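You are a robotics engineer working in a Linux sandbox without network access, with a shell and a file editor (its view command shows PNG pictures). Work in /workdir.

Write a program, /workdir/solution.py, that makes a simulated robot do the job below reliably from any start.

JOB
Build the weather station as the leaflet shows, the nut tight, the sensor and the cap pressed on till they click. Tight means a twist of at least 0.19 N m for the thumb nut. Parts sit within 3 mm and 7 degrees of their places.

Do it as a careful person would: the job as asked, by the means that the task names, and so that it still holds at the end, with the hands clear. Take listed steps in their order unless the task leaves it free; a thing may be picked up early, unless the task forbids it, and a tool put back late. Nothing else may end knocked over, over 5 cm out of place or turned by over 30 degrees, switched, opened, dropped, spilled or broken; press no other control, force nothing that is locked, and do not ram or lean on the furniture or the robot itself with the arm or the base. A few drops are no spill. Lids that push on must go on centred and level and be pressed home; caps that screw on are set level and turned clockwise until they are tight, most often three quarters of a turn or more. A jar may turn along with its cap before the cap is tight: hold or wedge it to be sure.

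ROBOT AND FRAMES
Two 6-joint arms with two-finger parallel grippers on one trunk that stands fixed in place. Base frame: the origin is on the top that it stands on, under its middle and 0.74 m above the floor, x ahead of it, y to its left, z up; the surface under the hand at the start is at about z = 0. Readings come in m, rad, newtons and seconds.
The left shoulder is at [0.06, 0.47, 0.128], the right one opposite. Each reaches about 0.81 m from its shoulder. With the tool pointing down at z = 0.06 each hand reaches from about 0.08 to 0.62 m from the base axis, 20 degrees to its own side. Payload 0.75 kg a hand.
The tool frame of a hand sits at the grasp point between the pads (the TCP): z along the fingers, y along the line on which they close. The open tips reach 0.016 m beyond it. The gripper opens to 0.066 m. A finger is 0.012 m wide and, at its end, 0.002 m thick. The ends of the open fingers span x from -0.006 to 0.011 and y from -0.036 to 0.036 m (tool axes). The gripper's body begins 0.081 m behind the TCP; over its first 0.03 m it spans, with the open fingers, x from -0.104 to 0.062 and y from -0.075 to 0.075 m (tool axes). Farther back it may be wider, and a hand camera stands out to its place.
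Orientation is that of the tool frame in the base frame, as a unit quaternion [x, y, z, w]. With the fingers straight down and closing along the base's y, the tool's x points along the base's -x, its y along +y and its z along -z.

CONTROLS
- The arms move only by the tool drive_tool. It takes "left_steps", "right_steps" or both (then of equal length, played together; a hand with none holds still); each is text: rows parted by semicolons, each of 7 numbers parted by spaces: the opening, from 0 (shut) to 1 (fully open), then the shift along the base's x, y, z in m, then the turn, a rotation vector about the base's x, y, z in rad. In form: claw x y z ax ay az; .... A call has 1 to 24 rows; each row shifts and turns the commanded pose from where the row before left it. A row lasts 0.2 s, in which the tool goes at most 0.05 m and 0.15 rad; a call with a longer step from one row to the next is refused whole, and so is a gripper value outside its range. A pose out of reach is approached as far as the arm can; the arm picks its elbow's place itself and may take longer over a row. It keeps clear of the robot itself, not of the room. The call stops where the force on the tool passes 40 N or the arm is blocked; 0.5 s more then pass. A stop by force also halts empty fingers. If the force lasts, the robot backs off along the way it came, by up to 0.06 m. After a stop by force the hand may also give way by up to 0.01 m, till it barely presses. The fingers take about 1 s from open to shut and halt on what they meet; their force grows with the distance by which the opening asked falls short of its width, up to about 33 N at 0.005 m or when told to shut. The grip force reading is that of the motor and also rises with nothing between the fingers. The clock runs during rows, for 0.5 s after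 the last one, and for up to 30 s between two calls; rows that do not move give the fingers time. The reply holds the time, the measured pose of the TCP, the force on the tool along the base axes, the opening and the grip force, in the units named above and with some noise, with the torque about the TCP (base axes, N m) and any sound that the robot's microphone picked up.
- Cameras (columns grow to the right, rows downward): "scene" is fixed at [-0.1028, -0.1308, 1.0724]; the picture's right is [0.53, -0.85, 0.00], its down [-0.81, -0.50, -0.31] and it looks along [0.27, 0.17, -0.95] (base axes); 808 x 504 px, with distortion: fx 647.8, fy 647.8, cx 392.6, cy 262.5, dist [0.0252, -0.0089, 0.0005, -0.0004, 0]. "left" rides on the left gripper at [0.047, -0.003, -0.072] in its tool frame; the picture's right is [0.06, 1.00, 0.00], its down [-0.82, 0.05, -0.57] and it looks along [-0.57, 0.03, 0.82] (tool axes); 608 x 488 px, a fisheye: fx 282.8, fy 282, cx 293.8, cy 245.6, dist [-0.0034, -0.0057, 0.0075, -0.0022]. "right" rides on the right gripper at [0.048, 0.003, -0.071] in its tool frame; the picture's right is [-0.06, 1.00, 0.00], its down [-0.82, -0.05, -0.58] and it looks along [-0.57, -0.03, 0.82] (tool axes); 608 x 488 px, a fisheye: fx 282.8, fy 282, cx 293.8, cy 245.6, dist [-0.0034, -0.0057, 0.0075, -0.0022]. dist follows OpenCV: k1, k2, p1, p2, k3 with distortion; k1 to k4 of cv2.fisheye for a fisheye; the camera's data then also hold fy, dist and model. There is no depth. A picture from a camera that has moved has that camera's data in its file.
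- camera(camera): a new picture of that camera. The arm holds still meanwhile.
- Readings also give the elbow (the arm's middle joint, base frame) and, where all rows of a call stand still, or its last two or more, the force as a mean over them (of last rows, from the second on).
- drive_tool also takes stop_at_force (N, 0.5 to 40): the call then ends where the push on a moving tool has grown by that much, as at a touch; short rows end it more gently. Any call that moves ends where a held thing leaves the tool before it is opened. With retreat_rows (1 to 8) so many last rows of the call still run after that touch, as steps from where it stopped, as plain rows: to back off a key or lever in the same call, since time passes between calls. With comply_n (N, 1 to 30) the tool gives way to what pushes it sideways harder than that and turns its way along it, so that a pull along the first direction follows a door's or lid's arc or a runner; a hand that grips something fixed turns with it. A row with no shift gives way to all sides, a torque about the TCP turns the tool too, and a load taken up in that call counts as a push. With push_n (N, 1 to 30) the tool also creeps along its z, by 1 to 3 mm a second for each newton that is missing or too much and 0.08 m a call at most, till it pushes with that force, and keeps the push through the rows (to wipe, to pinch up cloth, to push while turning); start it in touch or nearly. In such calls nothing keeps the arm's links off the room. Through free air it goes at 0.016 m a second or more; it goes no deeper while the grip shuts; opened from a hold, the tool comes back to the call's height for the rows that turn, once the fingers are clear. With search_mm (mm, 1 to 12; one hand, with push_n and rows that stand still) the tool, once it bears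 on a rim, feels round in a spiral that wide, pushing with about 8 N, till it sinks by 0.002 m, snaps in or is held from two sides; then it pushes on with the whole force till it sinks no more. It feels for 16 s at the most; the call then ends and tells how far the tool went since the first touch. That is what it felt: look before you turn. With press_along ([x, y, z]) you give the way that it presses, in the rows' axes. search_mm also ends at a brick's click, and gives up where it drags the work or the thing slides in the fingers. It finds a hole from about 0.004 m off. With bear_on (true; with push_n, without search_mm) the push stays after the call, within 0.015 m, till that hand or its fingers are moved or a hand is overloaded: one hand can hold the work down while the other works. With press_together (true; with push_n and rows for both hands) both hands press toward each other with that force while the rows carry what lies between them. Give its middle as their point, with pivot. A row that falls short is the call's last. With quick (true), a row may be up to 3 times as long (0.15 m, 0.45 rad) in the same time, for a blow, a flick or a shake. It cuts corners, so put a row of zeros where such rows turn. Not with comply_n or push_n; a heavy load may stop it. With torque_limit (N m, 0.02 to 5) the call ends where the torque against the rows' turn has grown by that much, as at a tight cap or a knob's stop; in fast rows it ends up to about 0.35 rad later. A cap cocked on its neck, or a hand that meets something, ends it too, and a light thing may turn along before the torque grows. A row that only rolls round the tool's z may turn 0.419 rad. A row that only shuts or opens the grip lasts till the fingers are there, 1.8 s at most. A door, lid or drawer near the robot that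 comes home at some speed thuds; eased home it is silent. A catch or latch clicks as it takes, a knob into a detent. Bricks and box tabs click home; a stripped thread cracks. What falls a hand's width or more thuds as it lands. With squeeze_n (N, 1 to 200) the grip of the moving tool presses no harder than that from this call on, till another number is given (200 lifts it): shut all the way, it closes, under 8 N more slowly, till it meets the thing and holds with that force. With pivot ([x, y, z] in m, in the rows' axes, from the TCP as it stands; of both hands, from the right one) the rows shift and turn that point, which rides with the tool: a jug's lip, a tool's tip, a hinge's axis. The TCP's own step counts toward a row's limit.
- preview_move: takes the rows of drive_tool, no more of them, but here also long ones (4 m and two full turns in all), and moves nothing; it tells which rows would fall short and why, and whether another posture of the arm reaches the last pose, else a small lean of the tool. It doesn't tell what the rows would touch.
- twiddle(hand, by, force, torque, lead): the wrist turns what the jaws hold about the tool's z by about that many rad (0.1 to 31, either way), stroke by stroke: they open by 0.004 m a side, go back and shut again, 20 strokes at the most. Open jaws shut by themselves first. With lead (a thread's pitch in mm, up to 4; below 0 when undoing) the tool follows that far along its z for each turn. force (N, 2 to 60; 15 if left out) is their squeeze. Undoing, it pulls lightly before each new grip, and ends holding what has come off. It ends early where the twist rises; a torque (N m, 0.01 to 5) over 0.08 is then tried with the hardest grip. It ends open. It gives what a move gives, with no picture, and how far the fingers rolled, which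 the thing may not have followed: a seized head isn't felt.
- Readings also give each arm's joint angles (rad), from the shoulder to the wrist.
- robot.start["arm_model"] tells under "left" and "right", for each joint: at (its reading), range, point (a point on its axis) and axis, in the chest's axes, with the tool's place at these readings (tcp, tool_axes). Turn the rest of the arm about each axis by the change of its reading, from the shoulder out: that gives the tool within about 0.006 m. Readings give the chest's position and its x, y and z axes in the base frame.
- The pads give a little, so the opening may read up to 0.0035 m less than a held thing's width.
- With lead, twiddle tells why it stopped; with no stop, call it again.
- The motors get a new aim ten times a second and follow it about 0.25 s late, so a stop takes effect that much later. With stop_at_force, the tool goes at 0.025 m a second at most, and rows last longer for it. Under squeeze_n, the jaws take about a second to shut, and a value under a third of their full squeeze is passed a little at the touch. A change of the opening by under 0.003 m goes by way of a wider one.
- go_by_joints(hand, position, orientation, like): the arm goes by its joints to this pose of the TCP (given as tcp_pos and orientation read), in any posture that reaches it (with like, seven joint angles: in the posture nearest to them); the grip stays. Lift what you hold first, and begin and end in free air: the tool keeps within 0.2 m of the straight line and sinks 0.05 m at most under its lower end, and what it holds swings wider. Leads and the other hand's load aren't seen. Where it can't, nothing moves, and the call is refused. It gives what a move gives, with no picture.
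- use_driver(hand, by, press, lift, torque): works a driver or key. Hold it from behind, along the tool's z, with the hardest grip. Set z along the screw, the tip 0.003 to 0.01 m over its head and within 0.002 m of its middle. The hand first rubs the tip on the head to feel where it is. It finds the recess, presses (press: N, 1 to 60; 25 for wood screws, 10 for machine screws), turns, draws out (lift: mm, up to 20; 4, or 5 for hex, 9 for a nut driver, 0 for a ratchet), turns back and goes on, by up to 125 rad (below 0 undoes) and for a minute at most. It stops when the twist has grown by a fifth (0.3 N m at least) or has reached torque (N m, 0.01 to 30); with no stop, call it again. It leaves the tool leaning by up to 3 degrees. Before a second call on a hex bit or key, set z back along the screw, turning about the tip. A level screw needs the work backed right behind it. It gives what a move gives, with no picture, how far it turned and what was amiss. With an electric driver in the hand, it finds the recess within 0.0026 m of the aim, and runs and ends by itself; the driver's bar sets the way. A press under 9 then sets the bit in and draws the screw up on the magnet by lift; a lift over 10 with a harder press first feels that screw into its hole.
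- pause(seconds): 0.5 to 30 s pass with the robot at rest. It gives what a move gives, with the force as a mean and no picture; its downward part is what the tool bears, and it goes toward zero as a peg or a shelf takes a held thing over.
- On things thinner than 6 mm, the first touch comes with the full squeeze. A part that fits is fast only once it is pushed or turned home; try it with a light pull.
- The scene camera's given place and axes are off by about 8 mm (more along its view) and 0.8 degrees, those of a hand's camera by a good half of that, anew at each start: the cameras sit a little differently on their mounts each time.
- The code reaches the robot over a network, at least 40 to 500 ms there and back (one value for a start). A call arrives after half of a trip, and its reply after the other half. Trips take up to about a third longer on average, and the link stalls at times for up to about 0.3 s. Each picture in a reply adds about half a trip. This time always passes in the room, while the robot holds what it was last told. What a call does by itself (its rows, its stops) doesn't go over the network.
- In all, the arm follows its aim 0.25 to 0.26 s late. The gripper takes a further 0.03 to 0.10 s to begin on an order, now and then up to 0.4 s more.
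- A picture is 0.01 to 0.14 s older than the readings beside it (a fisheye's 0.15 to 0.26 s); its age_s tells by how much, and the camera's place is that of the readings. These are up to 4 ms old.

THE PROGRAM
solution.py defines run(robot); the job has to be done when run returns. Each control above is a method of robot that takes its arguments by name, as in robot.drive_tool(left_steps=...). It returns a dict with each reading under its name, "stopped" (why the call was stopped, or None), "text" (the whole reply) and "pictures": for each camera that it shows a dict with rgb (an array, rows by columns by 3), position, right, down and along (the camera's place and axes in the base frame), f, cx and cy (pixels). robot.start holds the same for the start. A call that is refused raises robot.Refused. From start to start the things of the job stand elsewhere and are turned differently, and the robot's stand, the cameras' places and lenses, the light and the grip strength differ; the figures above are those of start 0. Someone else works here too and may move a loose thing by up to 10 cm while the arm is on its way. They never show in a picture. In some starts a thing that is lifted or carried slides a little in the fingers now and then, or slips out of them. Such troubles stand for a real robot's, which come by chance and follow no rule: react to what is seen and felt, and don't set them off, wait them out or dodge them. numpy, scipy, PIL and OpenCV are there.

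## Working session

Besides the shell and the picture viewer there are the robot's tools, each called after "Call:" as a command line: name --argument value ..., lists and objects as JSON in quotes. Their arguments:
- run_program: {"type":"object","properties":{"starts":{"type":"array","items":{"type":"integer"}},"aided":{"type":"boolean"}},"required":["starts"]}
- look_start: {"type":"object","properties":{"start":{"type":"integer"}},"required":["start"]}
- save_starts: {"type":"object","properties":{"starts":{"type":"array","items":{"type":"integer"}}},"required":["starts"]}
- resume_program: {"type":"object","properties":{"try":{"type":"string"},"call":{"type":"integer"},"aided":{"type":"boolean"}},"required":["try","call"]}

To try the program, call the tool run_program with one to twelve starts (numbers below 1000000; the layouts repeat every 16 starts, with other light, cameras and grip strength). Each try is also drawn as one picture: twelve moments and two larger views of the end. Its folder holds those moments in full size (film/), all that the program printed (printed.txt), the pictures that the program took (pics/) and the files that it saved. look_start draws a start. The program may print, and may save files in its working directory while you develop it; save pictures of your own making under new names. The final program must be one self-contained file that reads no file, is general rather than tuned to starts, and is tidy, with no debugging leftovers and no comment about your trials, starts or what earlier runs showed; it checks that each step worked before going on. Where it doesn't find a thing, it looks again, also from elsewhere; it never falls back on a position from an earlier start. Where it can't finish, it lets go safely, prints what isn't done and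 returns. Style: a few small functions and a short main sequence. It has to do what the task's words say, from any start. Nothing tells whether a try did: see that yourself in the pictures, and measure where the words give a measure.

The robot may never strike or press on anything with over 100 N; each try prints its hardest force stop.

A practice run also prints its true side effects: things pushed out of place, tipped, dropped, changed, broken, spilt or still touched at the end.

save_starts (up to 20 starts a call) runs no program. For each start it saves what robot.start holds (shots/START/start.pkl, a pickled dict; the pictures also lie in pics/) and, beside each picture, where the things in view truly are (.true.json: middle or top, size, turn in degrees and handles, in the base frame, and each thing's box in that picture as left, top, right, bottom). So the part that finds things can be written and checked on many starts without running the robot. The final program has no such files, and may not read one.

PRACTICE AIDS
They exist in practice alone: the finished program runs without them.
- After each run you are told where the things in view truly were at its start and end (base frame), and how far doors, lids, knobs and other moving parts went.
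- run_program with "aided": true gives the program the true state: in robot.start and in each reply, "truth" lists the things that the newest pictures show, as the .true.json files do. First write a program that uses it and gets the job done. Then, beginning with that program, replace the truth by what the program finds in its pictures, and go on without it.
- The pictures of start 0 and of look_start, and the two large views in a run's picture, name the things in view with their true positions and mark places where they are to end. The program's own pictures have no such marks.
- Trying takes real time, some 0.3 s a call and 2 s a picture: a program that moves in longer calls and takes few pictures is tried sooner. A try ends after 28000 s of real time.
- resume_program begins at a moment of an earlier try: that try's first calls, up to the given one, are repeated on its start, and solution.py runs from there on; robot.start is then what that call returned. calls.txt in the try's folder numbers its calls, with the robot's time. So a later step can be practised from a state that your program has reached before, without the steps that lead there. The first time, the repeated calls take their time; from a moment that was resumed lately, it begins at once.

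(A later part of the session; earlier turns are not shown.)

```bash
cd /workdir && cat src/45_space.py src/50_arm.py src/55_look.py
```

```text
# ---------------------------------------------------------------- free space

ROOMY = 25 * MM
PALM = np.array([[52, 0, -80, 16], [32, 0, -87, 13], [-12, 0, -118, 33], [-52, 0, -126, 17], [0, 0, -158, 43], [0, 0, -200, 43],
                 *[[x, y, -94, 20] for x in (-11, 7) for y in (-28, 0, 28)],
                 *[[x, y, -88, 22] for x in (-11, 7) for y in (-61, 61)],
                 *[[x, y, z, 19] for x, z in ((-77, -120), (-97, -111)) for y in (-10, 10)]]) * MM
FINGER = np.array([[0.3, 1.8, 13, 2.4], [6.5, 1.8, 13, 2.4], [-1.5, 4, 5, 4.3], [6.7, 4, 5, 4.3], [-4.5, 7, -7, 6.5], [7.7, 7, -7, 6.5],
                   [-8, 11, -22, 9.5], [9, 11, -22, 9.5], [-13, 17, -44, 15], [10, 17, -44, 15], [-2, 17, -66, 19]]) * MM


def hand_balls(gap):
    """Balls (x, y, z, radius) that fill the hand, in the tool's axes."""
    finger = FINGER + [0, gap / 2, 0, 0]
    return np.vstack([finger, finger * [1, -1, 1, 1], PALM])


def placed(frame, balls):
    return np.column_stack([apply(frame, balls[:, :3]), balls[:, 3]])


def rod(start, end, radii):
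    return np.column_stack([np.linspace(start, end, len(radii)), np.array(radii) * MM])


def link_balls(hand, q):
    root, _, elbow, wrist, _, _ = chain(hand, q)[1]
    return np.vstack([rod(root, elbow, [75, 55, 45, 45, 50, 60]), rod(elbow, wrist, [60, 58, 50, 35, 35, 42, 45, 45])[1:-1]])


def ball_gap(first, second):
    return (cdist(first[:, :3], second[:, :3]) - first[:, 3:] - second[:, 3]).min(initial=ROOMY)


def body_gaps(balls, bodies):
    """The distance of each ball from the table and the bodies, up to ROOMY."""
    gaps = np.minimum(ROOMY, balls[:, 2] - balls[:, 3])
    apart = cdist([body.pose[:3, 3] for body in bodies], balls[:, :3]) - balls[:, 3]
    for body, distances in zip(bodies, apart):
        near = distances < body.radius + ROOMY
        if near.any():
            gaps[near] = np.minimum(gaps[near], body.distance(balls[near, :3]) - balls[near, 3])
    return gaps


def between(start, end, stride=0.05):
    return np.linspace(start, end, int(length((end - start) * [1, 1, 0.8, 0.5, 0.5, 0.3]) / stride) + 2)[1:]


def find_way(room, start, end):
    """Joint angles to pass on a way from start to end; room(q) tells how much room the arm has at q."""
    ends = [(q, room(q)) for q in (start, end)]

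    def free(way, wanted):
        return all(room(q) > min(wanted, *(have + 0.04 * length(q - at) - 3 * MM for at, have in ends)) for q in way)

    if free(between(start, end), 0.9 * ROOMY):
        return [end]
    trees = [[start]], [[end]]
    for boldness in np.linspace(0, 1, 200):
        via = start + (end - start) * np.clip(DICE.uniform(-0.3, 1.3), 0, 1)
        via = np.clip(via + DICE.normal([0, -0.6, -0.2, 0, 0, 0], [1, 0.7, 1, 1, 1, 1]) * (0.25 + 0.6 * boldness), *JOINT_RANGE)
        wanted, reached = (0.9 - 0.5 * boldness) * ROOMY, []
        for tree in trees if free([via], wanted) else ():
            nearest = sorted(tree, key=lambda way: length(way[-1] - via) + 0.5 * len(way))[:2]
            way = next((way for way in nearest if free(between(way[-1], via), wanted)), None)
            if way:
                tree.append(way + [via])
                reached.append(way)
        if len(reached) == 2:
            return reached[0][1:] + [via] + reached[1][::-1]
    return None


# ---------------------------------------------------------------- driving an arm

OPEN = 66 * MM
STILL = np.zeros(6)


def pointing(yaw, tilt=0.0, roll=0.0):
    """The axes of a tool that points down, then leans by tilt toward the heading yaw."""
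    return turn(yaw * Z) @ turn((np.pi - tilt) * Y) @ turn(roll * Z)


class Arm:
    """One arm. Its joints sag and stick, so it keeps count of its command and aims beyond its goals."""
    SAG = np.array([0, 2.75, 2.35, 10, 5, 0]) * 1e-3
    STICK = np.array([2.0, 2.8, 6.8, 2.3, 3.0, 2.0]) * 1e-3
    STICK_UNDER_WEIGHT = np.array([0, 1.55, 0, 0, 0, 0]) * 1e-3
    SOFTNESS = np.array([5, 4.2, 4.2, 15, 10, 50]) * 1e-3

    def __init__(self, robot, hand, things):
        self.robot, self.hand, self.things = robot, hand, things
        self.model, self.barred = ArmModel(hand), Body("barred", pose(shoulder(hand) * (X + Y)))
        self.other = self.held = self.grip = self.taken_from = None
        self.opening, self.width, self.trim, self.heard, self.whim = OPEN, 0, np.zeros(6), "", 0
        self.note(robot.start)
        self.aim = chain(hand, self.felt)[0]
        self.stated_mount = inverse(chain(hand, self.q)[0]) @ stated_camera(robot.start["pictures"][hand])

    def note(self, reply):
        """Takes in the readings. The joints' torques tell what angles the motors are asked for: felt."""
        read = pose(reply[f"{self.hand}_tcp_pos"], Rotation.from_quat(reply[f"{self.hand}_orientation"]).as_matrix())
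        self.stand_at(joints_for(self.hand, read))
        self.gap, self.force = reply[f"{self.hand}_finger_gap"], np.array(reply[f"{self.hand}_wrist_force"])
        _, points, axes = chain(self.hand, self.q)
        torques = np.cross(axes, points[3] - points) @ self.force + axes @ reply[f"{self.hand}_ft_torque"]
        self.twist = -torques[5]  #dev
        self.heard += reply.get("heard") or ""
        self.felt = self.beyond(self.q, 0) - self.trim - self.SOFTNESS * torques

    def clicked(self):
        return self.heard.rfind("snap") > self.heard.rfind("pop")

    def grips(self):
        return max(self.width - 5 * MM, 1.5 * MM) < self.gap < self.width + 2 * MM

    def stand_at(self, q):
        self.q, self.tool = q, self.model.tool(q)
        if self.held:
            self.held.pose = self.tool @ self.grip

    def beyond(self, q, senses):
        """The joint angles to ask for so that joints turning in these senses come to rest at q."""
        weight = weight_torques(*chain(self.hand, q))
        return q + self.trim - self.SAG * weight + senses * (self.STICK + self.STICK_UNDER_WEIGHT * abs(weight))

    def drive(self, steps, **options):
        """Plays these rows. A stop changes the commands of both arms."""
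        rows = [" ".join(f"{value:.6f}" for value in (min(self.opening / OPEN, 1), *step)) for step in steps]
        self.aim = functools.reduce(stepped, steps, self.aim)
        for first in range(0, len(rows), 24):
            reply = self.robot.drive_tool(**{f"{self.hand}_steps": ";".join(rows[first:first + 24])}, **options)
            self.note(reply)
            self.other.note(reply)
            if reply["stopped"]:
                break
        if reply["stopped"] or "out of reach" in reply["text"]:
            for arm in (self, self.other):
                arm.aim, arm.trim = chain(arm.hand, arm.felt)[0], np.zeros(6)
        return reply

    def open_to(self, opening):
        self.opening = opening
        self.drive([STILL, STILL])

    def follow(self, way, pace=45 * MM, free=True):
        """Passes these joint angles and slackens the command, lest the joints creep on. Free ways trim the aim."""
        senses = np.tanh(np.diff([self.q, *way], axis=0) / 0.002)
        aims, steps = [joints_for(self.hand, self.aim), *map(self.beyond, way, senses)], []
        for start, end in zip(aims, aims[1:]):
            for count in itertools.count(2):
                tools = [chain(self.hand, q)[0] for q in np.linspace(start, end, count)]
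                part = np.array([step_between(a, b) for a, b in zip(tools, tools[1:])])
                if length(part[:, :3]).max() < pace and length(part[:, 3:]).max() < 3 * pace:
                    steps += list(part)
                    break
        slacken = step_between(tools[-1], chain(self.hand, self.beyond(way[-1], 0))[0])
        reply = self.drive(steps + [STILL, STILL, slacken])
        if free and (reply["stopped"] or "robot's body" in reply["text"]):
            raise Trouble(reply["stopped"] or f"the {self.hand} arm came too close to the robot")
        drift = joints_for(self.hand, self.aim) - self.felt
        self.trim = np.clip(self.trim + 0.5 * free * abs(senses[-1]) * (way[-1] - self.q), drift - 0.006, drift + 0.006)

    def slide(self, *tools, pace=10 * MM, free=True):
        """Goes to these poses in straight lines."""
        way = []
        for start, end in zip((self.tool, *tools), tools):
            step = step_between(start, end)
            shares = np.linspace(0, 1, int(length(step[:3]) / (16 * MM) + length(step[3:]) / 0.2) + 2)[1:]
            way += [self.model.joints(stepped(start, share * step)) for share in shares]
        if abs(np.diff([self.q, *way], axis=0)).max() > 0.8:
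            raise Trouble(f"the {self.hand} arm cannot follow a straight line there")
        self.follow(way, pace, free)

    def settle(self, tool, across, up, point=np.zeros(3)):
        """Corrects till this point of the tool is where the pose puts it, with as few of the coarse joints as will do."""
        allowed = np.array([across, across, up, *[1.2 * DEG] * 3])
        for _ in range(8):
            miss = step_between(self.tool @ pose(point), tool @ pose(point)) / allowed
            say("settle", (miss * allowed)[:3] / MM, (miss * allowed)[3:] / DEG)  #dev
            if max(length(miss[:2]), *abs(miss[2:])) < 1:
                break
            _, points, axes = chain(self.hand, self.q)
            slopes = np.hstack([np.cross(axes, apply(self.tool, point) - points), axes]) / allowed
            for coarse in ((0, 0, 0), (0, 0, 1), (1, 0, 0), (0, 1, 0), (0, 1, 1), (1, 1, 1)):
                change = np.linalg.lstsq(slopes.T * [*coarse, 1, 1, 1], miss)[0]
                if length(miss - change @ slopes) < 0.7:
                    break
            self.follow([self.q + change])

    def press(self, force):
        """Has the fingertips, held up where they are, press down with this force."""
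        _, points, axes = chain(self.hand, self.q)
        self.follow([self.q - force * self.SOFTNESS * np.cross(axes, apply(self.tool, PAD) - points)[:, 2]], 10 * MM, free=False)

    def roll_to(self, angle, stride=0.38, **options):
        count = int(abs(angle - self.q[5]) / stride) + 1
        return self.drive([np.r_[0, 0, 0, self.aim[:3, 2] * (angle - self.q[5]) / count]] * count, **options)

    def balls(self, q=None, gap=None):
        """The balls that fill the hand with what it holds, and those of the links."""
        q = self.q if q is None else q
        balls = hand_balls(self.gap if gap is None else gap)
        if self.held:
            balls = np.vstack([balls, placed(self.grip, self.held.balls())])
        return placed(self.model.tool(q), balls), link_balls(self.hand, q)

    def own_room(self, hand, links):
        """How far the hand is from its own upper arm, and from the room round its stand that the robot bars to it."""
        return min(ball_gap(hand, links[:8]), np.min(self.barred.distance(hand[:, :3]) - hand[:, 3]))

    def room(self, q, others=np.zeros((0, 4))):
        """How far the arm is at these joint angles from the things, itself and the other balls."""
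        hand, links = self.balls(q)
        whole = np.vstack([hand, links[3:]])
        return min(body_gaps(whole, [thing for thing in self.things if thing is not self.held]).min(),
                   self.own_room(hand, links), ball_gap(whole, others))

    def strain(self, tools, gap, bodies):
        """How awkward a way through these poses is among these bodies: 0 with room all round, infinite if it cannot be taken."""
        roughly, worst = np.array([joints_for(self.hand, tool) for tool in tools]), 0
        if slack(roughly) < -0.2 or abs(np.diff(roughly, axis=0)).max() > 0.9:
            return np.inf
        for tool in tools:
            q = self.model.joints(tool, 2)
            hand, links = placed(tool, hand_balls(min(gap, OPEN))), link_balls(self.hand, q)
            whole = np.vstack([hand, links[3:]])
            gaps, far = body_gaps(whole, bodies), np.minimum(abs((whole[:, :3] - tool[:3, 3]) @ tool[:3, 2] - 13 * MM), 0.1)
            ease = min(slack(q) / 0.35, (self.own_room(hand, links) - 3 * MM) / (20 * MM), 1)
            if ease < 0 or np.any(gaps < 0.06 * far - 1.5 * MM):
                return np.inf
            worst = max(worst, np.sum(np.maximum(1 - gaps / (3 * MM + 0.2 * far), 0) ** 2) + 3 * (1 - ease) ** 2)
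        return worst + self.whim * DICE.random()

    def way_to(self, q, others):
        return find_way(lambda at: self.room(at, others), self.q, q)

    def travel(self, tool):
        """Goes to this pose by a free way; the other arm steps aside if it has to."""
        q = self.model.joints(tool)
        others = np.vstack(self.other.balls())
        way = self.way_to(q, others) if ball_gap(np.vstack(self.balls(q)), others) > 10 * MM else None
        if way is None and not self.other.held:
            self.other.withdraw()
            way = self.way_to(q, np.vstack(self.other.balls()))
        if way is None or slack(q) < -0.1:
            raise Trouble(f"the {self.hand} arm finds no free way")
        self.follow(way)

    def withdraw(self):
        """Goes back to the arm's own side."""
        way = self.way_to(self.model.joints(survey_pose(self.hand, *REST)), np.vstack(self.other.balls()))
        if way is None:
            raise Trouble(f"the {self.hand} arm finds no way back")
        self.follow(way)

    def sweep(self, tools):
        """The balls that fill the arm at these poses."""
        return np.vstack([balls for tool in tools for balls in self.balls(self.model.joints(tool), OPEN)])

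    def claim(self, tools):
        """Has the other arm keep clear of these poses."""
        if ball_gap(self.sweep(tools), np.vstack(self.other.balls())) < 15 * MM:
            self.other.withdraw()

    def look(self):
        reply = self.robot.camera(camera=self.hand)
        picture, self.heard = reply["pictures"][self.hand], self.heard + (reply.get("heard") or "")
        self.stand_at(joints_for(self.hand, stated_camera(picture) @ inverse(self.stated_mount)))
        view = View(picture, self.model, self.q, self.gap)
        view.hands.append(fingers(self.other.tool, self.other.gap))
        view.n = self.robot.n  #dev
        return view


def stated_camera(picture):
    axes = Rotation.from_matrix(np.transpose([picture["right"], picture["down"], picture["along"]]))
    return pose(picture["position"], axes.as_matrix())


def slack(q):
    """How far the joints are from the ends of their ranges."""
    return min((q - JOINT_RANGE[0]).min(), (JOINT_RANGE[1] - q).min())


# ---------------------------------------------------------------- looking

# Poses of the left tool: x, y, z, then yaw, tilt and roll in degrees. The right tool takes their mirror images.
REST = (0.27, 0.38, 0.24, 10, 0, 0)
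SURVEY = [(0.30, 0.30, 0.25, 0, 0, 0), (0.30, 0.44, 0.22, -15, -10, 0), (0.30, 0.42, 0.13, 55, 35, 0),
          (0.22, 0.31, 0.22, 135, -15, 0), (0.07, 0.22, 0.23, 120, -20, 0), (-0.02, 0.20, 0.24, 130, 5, 0),
          (0.10, 0.21, 0.24, 20, 10, 0), (0.19, 0.15, 0.25, 60, -25, 0), (0.27, 0.05, 0.25, 20, 25, 0),
          (0.33, 0.19, 0.26, 10, -22, 0), (0.30, 0.14, 0.29, 35, 70, 75), (0.29, 0.15, 0.29, 75, 65, -70),
          (0.27, 0.15, 0.25, 115, 20, 0), (0.30, 0.24, 0.24, -50, 15, 0), (0.22, 0.29, 0.15, 20, 30, 0)]
STEADY = spread(3, 1, 0.6, 4)
HUB_SEAT = 140.7


def survey_pose(hand, x, y, z, yaw, tilt, roll):
    return pose([x, y * SIDE[hand], z], pointing(-SIDE[hand] * yaw * DEG, tilt * DEG, SIDE[hand] * roll * DEG))


def withdraw_both(arms):
    for arm in sorted(arms, key=lambda arm: -arm.tool[1, 3] * SIDE[arm.hand]):
        arm.withdraw()


def look_all_round(arms, stray):
    """Views of the whole table, from places that lie by about stray off the usual ones."""
    views = []
    withdraw_both(arms)
    for arm, row in itertools.product(arms, SURVEY):
        tool = stepped(survey_pose(arm.hand, *row), DICE.normal(0, stray, 6) * [1, 1, 0.3, 3, 3, 6])
        q = arm.model.joints(tool)
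        if slack(q) > -0.1 and arm.room(q) > 10 * MM:
            arm.travel(tool)
            views.append(arm.look())
    return views


def get_bearings(arms, views):
    """Calibrates the arms, and puts the leaflet in the place of the unseen room."""
    things, models, matches = arms[0].things, [arm.model for arm in arms], match_views(views)
    if calibrate(models, views, matches) > 0.002:
        raise Trouble("the cameras could not be calibrated")
    level(models, views, landmarks(views, matches))
    things[:] = without(things, *of_kind(things, "unseen")) + [find_leaflet(landmarks(views, matches))]
    for arm in arms:
        arm.stand_at(arm.q)


def survey(arms):
    """Finds all that is on the table; for what it misses it looks once more, from other places."""
    things = arms[0].things
    for _ in range(2):
        first = bool(of_kind(things, "unseen"))
        views = look_all_round(arms, 0 if first else 25 * MM)
        if first:
            get_bearings(arms, views)
        take_stock(views, things)
        say("stock", *[f"{b.kind} {b.match:.2f} {(b.pose[:3, 3] / MM).round()}" for b in of_kind(things, "board", *PARTS)])  #dev
        if not lost(things):
            break
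    for rotor in of_kind(things, "rotor"):
        rotor.pose = like(raised(the(things, "foot").pose, HUB_SEAT * MM), rotor.pose, "rotor")


def the(things, kind):
    thing = of_kind(things, kind)[0]
    if thing.pose is NOWHERE:
        raise Trouble(f"the {kind} is nowhere to be seen")
    return thing


def viewpoint(point, azimuth, elevation, distance, squint):
    """The tool's pose whose camera sees the point from this direction, by squint off the line of the fingers."""
    axes = pointing(azimuth + np.pi, np.pi / 2 - elevation - squint)
    eye = point + distance * (np.cos(elevation) * heading(azimuth) + np.sin(elevation) * Z)
    return pose(eye - axes @ CAMERA_MOUNT["left"][:3, 3], axes)


def eye_of(tool):
    return apply(tool, CAMERA_MOUNT["left"][:3, 3])


def in_sight(eye, points, balls, bodies):
    """The share of the points that neither the balls nor the bodies hide from the eye."""
    lines = points[:, None] + unit(eye - points)[:, None] * np.arange(5, 130, 4)[:, None] * MM
    probes = np.column_stack([lines.reshape(-1, 3), np.zeros(lines[..., 0].size)])
    gaps = np.minimum((cdist(probes[:, :3], balls[:, :3]) - balls[:, 3]).min(axis=1), body_gaps(probes, bodies))
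    return np.mean(gaps.reshape(len(points), -1).min(axis=1) > 0)


def watch(worker, points, tools, elevation):
    """Takes the idle arm to where it sees the points across the worker's own view, clear of the worker's coming poses."""
    arm, middle = worker.other, np.median(points, axis=0)
    sweep, hand = worker.sweep([worker.tool, *tools]), placed(tools[0], hand_balls(worker.gap))
    bodies = [thing for thing in arm.things if thing is not worker.held]
    own = unit(eye_of(tools[0]) - middle)

    def flaw(tool):
        line, sights = eye_of(tool) - middle, unit(apply(inverse(tool @ CAMERA_MOUNT[arm.hand]), points))
        return (2 * (unit(line) @ own) ** 2 + 2 * (np.arcsin(unit(line)[2]) - elevation) ** 2 + 6 * abs(length(line) - 0.14)
                + 0.25 * (tool is not arm.tool) + 5 * max(np.arccos(sights[:, 2].min()) - 0.6, 0))

    choices = [viewpoint(middle, azimuth * DEG, elevation + rise * DEG, distance, squint * DEG) for azimuth in range(0, 360, 15)
               for rise in (-10, 0, 15) for distance in (0.14, 0.17, 0.21, 0.27) for squint in (5, 25, 45)]
    best, least = None, np.inf
    for tool in sorted([arm.tool] + choices, key=flaw):
        if flaw(tool) < least and slack(joints_for(arm.hand, tool)) > 0.05 and arm.room(arm.model.joints(tool, 2), sweep) > 18 * MM:
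            blocked = 1 - in_sight(eye_of(tool), points, np.vstack([hand, placed(tool, hand_balls(arm.gap)[:2 * len(FINGER)])]), bodies)
            best, least = min((best, least), (tool, flaw(tool) + 4 * blocked), key=lambda choice: choice[1])
    say("watch", least, best is arm.tool)  #dev
    if best is None:
        raise Trouble("there is no place to watch from")
    if best is not arm.tool:
        arm.travel(best)


def observe(arm, base, spreads=(), spin=24):
    """Fits the base and these other things in new pictures of both hands, over a wider range if need be."""
    spreads = {**dict(spreads), base: STEADY}
    views, priors, others = [arm.other.look(), arm.look()], {body: body.pose for body in spreads}, without(arm.things, *spreads)
    for widening in (1, 3):
        fit(views, {body: widening * spreads[body] for body in spreads}, others)
        if base.kind == "rotor":
            base.pose = best_spin(views, base, arm.things, spin)
            fit(views, spreads, others, reach=1.5 * MM)
        missing = [body.kind for body in spreads if body.match < 0.5 - 0.03 * widening]
        if not missing:
            return views
        for body in spreads:
            body.pose = priors[body]
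    raise Trouble(f"the {missing[0]} is not where it should be")
```

```bash
cd /workdir && cat src/60_grasp.py src/70_build.py
```

```text
# ---------------------------------------------------------------- planning grips

PAD, FINGERTIP = np.array([3.4, 0, 11]) * MM, np.array([8.5, 0, 15.3]) * MM
LIFT, SPARE, AWKWARD = 45 * MM, 14 * MM, 3
# A grip is the tool's pose in a part's axes, and width is that of the part between the fingers.
Plan = collections.namedtuple("Plan", "cost grip width arm part goal", defaults=[np.inf] + 5 * [None])


def spins(stride):
    return np.array([turned(angle * DEG * Z) for angle in range(0, 360, stride)])


def side_grips(width, low, tilts, yaws=range(0, 360, 15), pad=PAD):
    """Grips whose fingertips come down to this height, by tilts with their costs."""
    grips = []
    for (tilt, cost), yaw in itertools.product(tilts.items(), yaws):
        axes = pointing(yaw * DEG, tilt * DEG)
        height = low + 4.2 * np.cos(tilt * DEG) + 5 * np.sin(tilt * DEG)
        grips.append(Plan(cost, pose(height * MM * Z - axes @ pad, axes), width * MM))
    return grips


def cup_grips():
    """Grips that pinch a cup's arm from above and below, from either side."""
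    grips = []
    for side, slant, roll in itertools.product((1, -1), (10, 17, 24), (90, -90)):
        axes = pointing(side * (90 + slant) * DEG, 90 * DEG, roll * DEG)
        grips.append(Plan((slant / 22) ** 2 + 1.5 * (axes[0, 0] > 0), pose(16.5 * MM * X - axes @ (PAD - 1.5 * MM * Z), axes), 4.2 * MM))
    return grips


def rough_grips(part):
    """Grips from above on the part's main piece, however it lies, wherever two sides face each other."""
    corners, flattest = apply(part.pose, part.shape[0].corners), min(part.pose[:3, :3].T, key=lambda axis: abs(axis[2]))
    for yaw, tilt in itertools.product(bearing_of(flattest) + np.arange(0, 360, 15) * DEG, np.r_[-30:60:15] * DEG):
        axes = pointing(yaw, tilt)
        across = corners @ axes[:, 1]
        left, right = (corners[abs(across - end) < 1.2 * MM].mean(axis=0) for end in (across.min(), across.max()))
        grip, width = inverse(part.pose) @ pose((left + right) / 2 + MM * Z - axes @ PAD, axes), np.ptp(across)
        balls = placed(grip, hand_balls(width + SPARE / 2))
        clear = all(np.all(solid.distance(balls[:, :3]) > balls[:, 3]) for solid in part.shape[1:] if solid.bulky)
        if clear and angle_between(unit((right - left) * (X + Y)), axes[:, 1]) < 0.2 and width < OPEN - 8 * MM:
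            yield Plan(tilt ** 2, grip, width)


GRIPS = {"sensor": side_grips(14, 10, {40: 0, 50: 0.1, 60: 0.4}, (90, -90)) + side_grips(14, 8, {50: 1, 60: 1}, (90, -90), PAD + 3 * MM * Z),
         "louvre": side_grips(56, 2.5, {35: 0, 20: 0.3, 50: 0.6, 0: 0.8}),
         "roof": side_grips(56, 2.5, {20: 0, 35: 0.1, 0: 0.5, 50: 0.6}),
         "nut": side_grips(25.4, 5.5, {20: 0, 35: 0.1, 0: 0.2, 50: 0.6}),
         "bearing": side_grips(21.6, 1.2, {15: 0, 0: 0.2, 30: 0.2, 45: 0.6}),
         "hub": side_grips(52, 7, {20: 0, 35: 0.2, 0: 0.3, 50: 0.6}),
         "cap": side_grips(13.4, 10, {15: 0, 0: 0.2, 35: 0.3, 50: 0.7, 70: 1.5}),
         "cup": cup_grips(),
         "foot": side_grips(5.8, 150, {20: 0, 0: 0.1, 40: 0.2, 60: 0.6}),
         "rotor": side_grips(52, 10, {0: 0, 15: 1}, pad=PAD * Z)}
ALIKE = collections.defaultdict(lambda: spins(15), sensor=spins(180), cup=spins(360))


def like(frame, model, kind):
    """The frame, spun about its z to face as the model does if a thing of this kind is round."""
    return frame @ turned((len(ALIKE[kind]) > 2) * bearing_of(frame[:3, :3].T @ model[:3, 0]) * Z)


def backed(tool, distance):
    return shifted(tool, -distance * tool[:3, 2])


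def raised(frame, height):
    return shifted(frame, height * Z)


def over(tool):
    """The pose from which a hand comes in to grip."""
    return raised(backed(tool, 25 * MM), 50 * MM)


def cheapest(plans):
    return min(plans, key=lambda plan: plan.cost, default=Plan())


def takings(arms, part, grips=None):
    """The ways in which the part can be taken, the easiest first."""
    plans, bodies = [], arms[0].things if part.kind == "rotor" else without(arms[0].things, part)
    for plan, arm in itertools.product(grips or GRIPS[part.kind], arms):
        strain = arm.strain([part.pose @ plan.grip, over(part.pose @ plan.grip)], plan.width + SPARE, bodies)
        plans += [plan._replace(cost=plan.cost + strain, arm=arm, part=part)] if strain < np.inf else []
    return sorted(plans, key=lambda plan: plan.cost)


def plan_move(plans, goals, way_to):
    """The best of these takings for any of the goals, which come with their costs; way_to gives the part's poses on its way."""
    best = Plan()
    for plan, (worth, goal) in itertools.product(plans, goals):
        if plan.cost + worth < best.cost - 0.1:
            strain = plan.arm.strain(way_to(goal) @ plan.grip, plan.width + SPARE, without(plan.arm.things, plan.part))
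            best = cheapest([best, plan._replace(cost=plan.cost + worth + strain, goal=goal)])
    return best


def from_above(rise):
    return lambda goal: [raised(goal, height) for height in np.linspace(0, rise, 2 + int(rise / 0.06))]


def straight_from(start, lift):
    return lambda goal: [stepped(raised(start, lift), share * step_between(start, goal)) for share in np.linspace(0, 1, 8)]


def crowding(spots, things):
    """For each spot on the table, how close a thing set down there would be to the others."""
    gaps = np.array([thing.distance(spots) for thing in things]) - 50 * MM
    return np.sum(np.where(gaps < 8 * MM, np.inf, 3 * np.maximum(1 - gaps / 0.08, 0) ** 2), axis=0)


# ---------------------------------------------------------------- taking and setting down

def take(plan):
    """Comes in on the part, looking at it twice, and grips it."""
    _, grip, width, arm, part, _ = plan
    say("plan", part.kind, arm.hand, float(plan.cost), float(np.arccos(-grip[2, 2]) / DEG), arm.model.joints(part.pose @ grip), arm.model.joints(plan.goal @ grip))  #dev
    arm.width, arm.opening, views = width, width + SPARE, []
    arm.claim([part.pose @ grip, over(part.pose @ grip)])
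    arm.travel(over(part.pose @ grip))
    for distance in (35 * MM, 22 * MM):
        views.append(arm.look())
        fit(views, {part: spread(3, 1, 2, 6)}, without(arm.things, part))
        if part.match < 0.45:
            raise Trouble(f"the {part.kind} is no longer where it was")
        arm.slide(backed(part.pose @ grip, distance))
    arm.slide(backed(part.pose @ grip, MM))
    arm.settle(part.pose @ grip, 1.2 * MM, 1.2 * MM, PAD)
    arm.open_to(0)
    say("gap", arm.gap / MM, float(width / MM))  #dev
    if not arm.grips():
        raise Trouble(f"the fingers missed the {part.kind}")
    arm.held, arm.grip, arm.taken_from = part, inverse(arm.tool) @ part.pose, part.pose
    arm.grip[:3, 3] -= apply(arm.grip @ grip, PAD)[1] * Y


def let_go(arm):
    """Takes the load off the fingers, opens them and draws the hand back."""
    arm.press(0)
    arm.held = None
    arm.open_to(arm.gap + SPARE)
    arm.slide(backed(arm.tool, LIFT))


def set_down(arm, goal):
    part = arm.held
    for height in (4 * MM, -MM):
        arm.slide(raised(goal @ inverse(arm.grip), height), pace=5 * MM, free=False)
    let_go(arm)
    part.pose = goal


def carry(arm, goal, rise=LIFT):
    arm.slide(raised(arm.tool, LIFT if arm.tool[2, 3] < 0.1 else 15 * MM))
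    arm.travel(raised(goal @ inverse(arm.grip), rise))


def shift(plan, lift):
    """Moves a thing on a short straight way, just over the others or, with no lift, where it stands."""
    take(plan)
    tools = straight_from(plan.part.pose, lift)(plan.goal) @ inverse(plan.arm.grip)
    plan.arm.taken_from = plan.part.pose if lift else None
    plan.arm.claim(tools)
    plan.arm.slide(*tools, pace=20 * MM, free=lift > 0)
    set_down(plan.arm, plan.goal) if lift else let_go(plan.arm)
    plan.part.pose = plan.goal


def lay_out(arms, part):
    """Moves an awkwardly placed part into the open, where it is easy to take."""
    others, plans = without(arms[0].things, part), takings(arms, part, [*rough_grips(part), *GRIPS[part.kind]])
    spots = np.array([(x, side * y, 0) for x in np.r_[0.1:0.46:0.03] for y in np.r_[0:0.4:0.03] for side in (1, -1)])
    costs = crowding(spots, others) + 5 * abs(length(spots - the(others, "foot").pose[:3, 3]) - 0.2) + 3 * length(spots - part.middle())
    for plan in plans[:1]:
        costs += 20 * np.maximum(length(spots - shoulder(plan.arm.hand)) - 0.52, 0) + plan.arm.whim * DICE.random(len(spots))
    goals, now = [], part.pose
    for spot, axes in itertools.product(spots[np.argsort(costs)[:20:5]], RESTS[part.kind]):
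        part.pose = resting(part.kind, pose(spot, axes), others)
        if (worth := cheapest(takings(arms, part)).cost) < AWKWARD:
            goals += [(worth, part.pose @ spin) for spin in ALIKE[part.kind]]
    part.pose = now
    plan = plan_move(plans, goals, from_above(LIFT))
    if plan.arm:
        take(plan)
        carry(plan.arm, plan.goal)
        set_down(plan.arm, plan.goal)


def free_hand(arm):
    """Puts back what the hand still holds, unless that is in its place already, and opens it."""
    if arm.held and arm.grips() and arm.taken_from is not None:
        goal, arm.taken_from = arm.taken_from, None
        carry(arm, goal)
        set_down(arm, goal)
    elif arm.opening == 0:
        let_go(arm)


# ---------------------------------------------------------------- putting a part in its place

# Where a kind of part goes: onto which base, into which seats in the base's axes, how far over a seat it first
# meets the base, how hard it is pushed home (N) and how far from its seat it may then be seen.
Place = collections.namedtuple("Place", "kind base seats depth pushes leeway", defaults=((4,), 2.7 * MM))
HOVER = 20 * MM
WORKPLACE = np.array([0.215, 0.03, 0])


def plan_for(place, plans):
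    goals = [(0, place.base.pose @ seat @ spin) for seat in place.seats for spin in ALIKE[place.kind]]
    return plan_move(plans, goals, from_above(place.depth + HOVER))


def measure(arm, base):
    """Finds how the held part sits in the hand, and where the thing is that it goes onto."""
    if not arm.grips():
        raise Trouble(f"the {arm.held.kind} has slipped")
    observe(arm, base, {arm.held: spread(2.5, 2.5, 5, 5)})
    arm.grip = inverse(arm.tool) @ arm.held.pose


def nose_of(part):
    return min(solid.corners[:, 2].min() for solid in part.shape) * Z


def insert(arm, base, seat, depth):
    """Lowers the held part into its seat; where it meets an edge, it lifts a little and aims anew."""
    part, nose = arm.held, nose_of(arm.held)

    def tool_at(height):
        return like(base.pose @ raised(seat, height), part.pose, part.kind) @ inverse(arm.grip)

    def height_now():
        return (inverse(base.pose @ seat) @ part.pose)[2, 3]

    def sinks_to(height):
        arm.slide(tool_at(height), pace=4 * MM, free=False)
        say("dip", height / MM, (apply(inverse(base.pose @ seat) @ part.pose, nose) - nose) / MM, arm.force)  #dev
        return height_now() < height + 3.5 * MM

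    for _ in range(12):
        measure(arm, base)
        height = min(height_now(), depth)
        if height < depth - 3 * MM:
            arm.taken_from = None
            if height < 4.5 * MM:
                return
        arm.slide(tool_at(height + 7 * MM))
        measure(arm, base)
        arm.settle(tool_at(height + 3.5 * MM), 0.5 * MM, 1.5 * MM, apply(arm.grip, nose))
        for stop in np.linspace(height - 5 * MM, -2 * MM, 2 + int(height / (14 * MM))):
            if not any(sinks_to(stop) for _ in range(3)) or not arm.grips():
                break
    raise Trouble(f"the {part.kind} does not go into its place")


def sits(arm, part, place, seat):
    """Whether both hands' pictures show the part in this seat. If it is not even near, it counts as lost."""
    base = place.base
    part.pose = like(base.pose @ seat, part.pose, part.kind)
    views = observe(arm, base)
    part.pose = like(base.pose @ seat, part.pose, part.kind)
    fit(views, {part: spread(2, 4, 5, 5), base: STEADY}, without(arm.things, part, base))
    miss = inverse(base.pose @ seat) @ part.pose
    say("seated", part.kind, miss[:3, 3] / MM, angle_between(miss[:3, 2], Z) / DEG)  #dev
    if part.match < 0.5 or miss[2, 3] < -place.leeway - 2 * MM:
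        part.pose = NOWHERE
    return part.pose is not NOWHERE and max(length(miss[:2, 3]), miss[2, 3]) < place.leeway and angle_between(miss[:3, 2], Z) < 12 * DEG


def over_seats(parts, place):
    return [part for part in parts if any(length((inverse(place.base.pose @ seat) @ part.pose)[:2, 3]) < 6 * MM for seat in place.seats)]


def make_handy(arms, place, plans):
    """Turns the rotor, or turns the foot and stands it where both hands reach it well, if that makes the work much easier."""
    base, now = place.base, place.base.pose
    spots, costs, lift = now[None, :3, 3], np.zeros(1), 0
    if base.kind == "foot":
        spots, lift = np.array([now[:3, 3], *itertools.product(np.r_[0.17:0.3:0.01], np.r_[-0.12:0.16:0.01], [0])]), 35 * MM
        costs = length((spots - WORKPLACE) / [0.04, 0.06, 1]) ** 2 + crowding(spots, without(arms[0].things, base))

    def cost_at(frame):
        base.pose = frame
        cost, base.pose = plan_for(place, plans).cost, now
        return cost + 0.2 * length(step_between(now, frame)[3:])

    staying, plan = costs[0] + cost_at(now) - 1, Plan()
    if staying > costs.min() + cheapest(plans).cost:
        goals = [(costs.min() + cost_at(goal), goal) for goal in pose(spots[costs.argmin()]) @ spins(15)]
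        plan = plan_move(takings(arms, base), [goal for goal in goals if goal[0] < staying], straight_from(now, lift))
        say("handy", base.kind, float(costs[0]), float(staying), float(costs.min()), spots[costs.argmin()] / MM, float(min(g[0] for g in goals)), float(plan.cost))  #dev
    if plan.arm:
        shift(plan, lift)
        look_over(arms, place)
        save(arms, f"handy{Log.me.k}")  #dev


def look_over(arms, place):
    """Has both hands look at the seats, and finds the base anew."""
    mouths = apply(place.base.pose, np.array(place.seats)[:, :3, 3])
    reach = Body(place.kind, pose()).shape[0].radius + 8 * MM
    for arm in arms:
        watch(arm, np.vstack([mouths + reach * heading(angle) + 8 * MM * Z for angle in range(6)]), [arm.tool], 35 * DEG)
    observe(arms[0], place.base, spin=180)


def choose(arms, place):
    """The plan for the part that is easiest to bring, after getting it and the base to where they are handy."""
    parts = without(of_kind(arms[0].things, place.kind), *lost(arms[0].things))
    if not parts:
        raise Trouble(f"no {place.kind} is to be seen")
    part = min(parts, key=lambda part: cheapest(takings(arms, part)).cost)
    for bearable in (AWKWARD, -1):
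        if cheapest(takings(arms, part)).cost > bearable:
            lay_out(arms, part)
        if place.kind in ("sensor", "cup"):
            make_handy(arms, place, takings(arms, part))
        plan = plan_for(place, takings(arms, part))
        if plan.arm:
            break
    return plan


def bring(arms, place):
    """Takes a part and holds it over its seat, with the other hand looking on. One that is stuck there comes first."""
    stuck = over_seats(of_kind(arms[0].things, place.kind), place)
    plan = plan_for(place, takings(arms, stuck[0])) if stuck else choose(arms, place)
    if not plan.arm:
        raise Trouble(f"no hand can bring the {place.kind} to its place")
    tools = from_above(place.depth + HOVER)(plan.goal @ plan.grip)[::-1]
    points = plan.goal[:3, 3] + nose_of(plan.part) + np.outer([0, place.depth + MM, place.depth + 12 * MM], Z)
    look_on = functools.partial(watch, plan.arm, points, tools + [backed(tools[-1], LIFT)], (40 if place.kind == "cup" else 20) * DEG)
    take(plan)
    look_on()
    if not stuck:
        carry(plan.arm, plan.goal, place.depth + HOVER)
        look_on()
    return plan.arm, plan.part, inverse(place.base.pose) @ plan.goal


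def put_on(arms, place):
    """Gets a part into its place and makes sure that it sits there. One that went astray may be there already."""
    parts = of_kind(arms[0].things, place.kind)
    if place.kind == "cup" or lost(parts) or over_seats(parts, place):
        look_over(arms, place)
    for part, seat in itertools.product(over_seats(parts, place) + lost(parts), place.seats):
        if sits(arms[0], part, place, seat):
            return part
    arm, part, seat = bring(arms, place)
    insert(arm, place.base, seat, place.depth)
    for force in place.pushes:
        if not arm.clicked():
            arm.press(force)
    let_go(arm)
    if not sits(arm, part, place, seat):
        raise Trouble(f"the {part.kind} does not sit in its place")
    return part


def join(arms, base, part):
    """From now on the part counts as a piece of the base."""
    base.take_on(part, inverse(base.pose) @ part.pose)
    arms[0].things.remove(part)
    for arm in arms:
        arm.heard = ""


def press_till_click(arms, part, base):
    """Presses on the part's top with the edge of the shut fingertips."""
    def tool_at(axes, height):
        top = apply(part.pose, (20 * MM + height) * Z)
        return pose(top + MM * unit((base.pose[:3, 3] - top) * (X + Y)) - axes @ FINGERTIP, axes)

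    choices = [(arm, pointing(yaw * DEG, tilt * DEG)) for arm in arms for yaw in range(0, 360, 15) for tilt in (30, 40, 50)]
    arm, axes = min(choices, key=lambda choice: choice[0].strain(from_above(LIFT)(tool_at(choice[1], 0)), 0, without(arms[0].things, part)))
    arm.opening, tools = 0, [tool_at(axes, height) for height in (10 * MM, 30 * MM, 0)]
    arm.travel(backed(tools[0], 25 * MM))
    watch(arm, part.corners(), tools, 20 * DEG)
    for force in (15, 22, 28, 33):
        arm.slide(tool_at(axes, 8 * MM), free=False)
        observe(arm, base, {part: STEADY})
        arm.settle(tool_at(axes, 2.5 * MM), 0.8 * MM, 1.5 * MM, FINGERTIP)
        arm.slide(tool_at(axes, -4 * MM), pace=4 * MM, free=False)
        say("touch", apply(inverse(part.pose) @ arm.tool, FINGERTIP) / MM, arm.force)  #dev
        arm.press(force)
        say("press", force, apply(inverse(part.pose) @ arm.tool, FINGERTIP) / MM, arm.force, arm.heard)  #dev
        arm.press(-1)
        if arm.clicked():
            break
    arm.slide(backed(tools[0], 25 * MM))
    observe(arm, base, {part: STEADY})


# ---------------------------------------------------------------- the thumb nut

NUT_SEAT, TIGHT = 124 * MM, 0.3
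_, NUT_GRIP, NUT_WIDTH, *_ = side_grips(25.4, 4, {0: 0}, pad=PAD * [0.3, 0, 1])[0]


def grip_nut(arm, nut, foot):
    """Grips the nut with the wrist wound back, and tells how far it still is over its seat."""
    arm.roll_to(-2.8)
    observe(arm, foot, {nut: spread(4, 1, 1, 1)})
    arm.settle(like(pose(nut.pose[:3, 3]), arm.tool @ inverse(NUT_GRIP), "nut") @ NUT_GRIP, MM, 1.5 * MM, PAD * Z)
    arm.open_to(0)
    if not arm.grips():
        raise Trouble("the fingers missed the nut")
    return (inverse(foot.pose) @ nut.pose)[2, 3] - NUT_SEAT


def turn_nut(arm, nut, foot, angle, push, **options):
    """One stroke, pushing down so that the foot does not turn along. Tells whether it ended at the torque limit."""
    before = apply(arm.tool, PAD * Z)
    arm.press(push)
    stopped = arm.roll_to(arm.q[5] + angle, 0.1 + angle / 28, **options)["stopped"]
    show(arm, foot, "roll")  #dev
    arm.press(-1)
    for body in (nut, foot):
        body.pose = shifted(body.pose, (apply(arm.tool, PAD * Z) - before) * (X + Y))
    arm.open_to(NUT_WIDTH + SPARE)
    arm.slide(raised(arm.tool, 9 * MM), free=False)
    return "torque" in (stopped or "")


def tighten(arms, nut, foot):
    """Runs the nut down in long, light strokes, and turns on in short ones till it resists with the torque TIGHT."""
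    arm = min(arms, key=lambda arm: length(shoulder(arm.hand) - nut.pose[:3, 3]))
    tools = [arm.model.tool(np.r_[arm.model.joints(nut.pose @ NUT_GRIP)[:5], roll]) for roll in np.linspace(-2.8, 2.8, 15)]
    arm.width, arm.opening = NUT_WIDTH, NUT_WIDTH + SPARE
    arm.travel(raised(tools[0], 55 * MM))
    watch(arm, nut.corners()[::8], tools, 5 * DEG)
    arm.slide(raised(tools[0], 6 * MM))
    for stroke in range(36):
        if grip_nut(arm, nut, foot) > 0.9 * MM:
            turn_nut(arm, nut, foot, 5.6, 5 + stroke / 4, torque_limit=0.2)
        elif turn_nut(arm, nut, foot, 1.1, 25, torque_limit=TIGHT):
            grip_nut(arm, nut, foot)
            turn_nut(arm, nut, foot, 0.35, 25)  # The wrist springs back after a stop, so the last stroke has none.
            arm.slide(raised(arm.tool, 55 * MM))
            return
    raise Trouble("the nut does not get tight")
```

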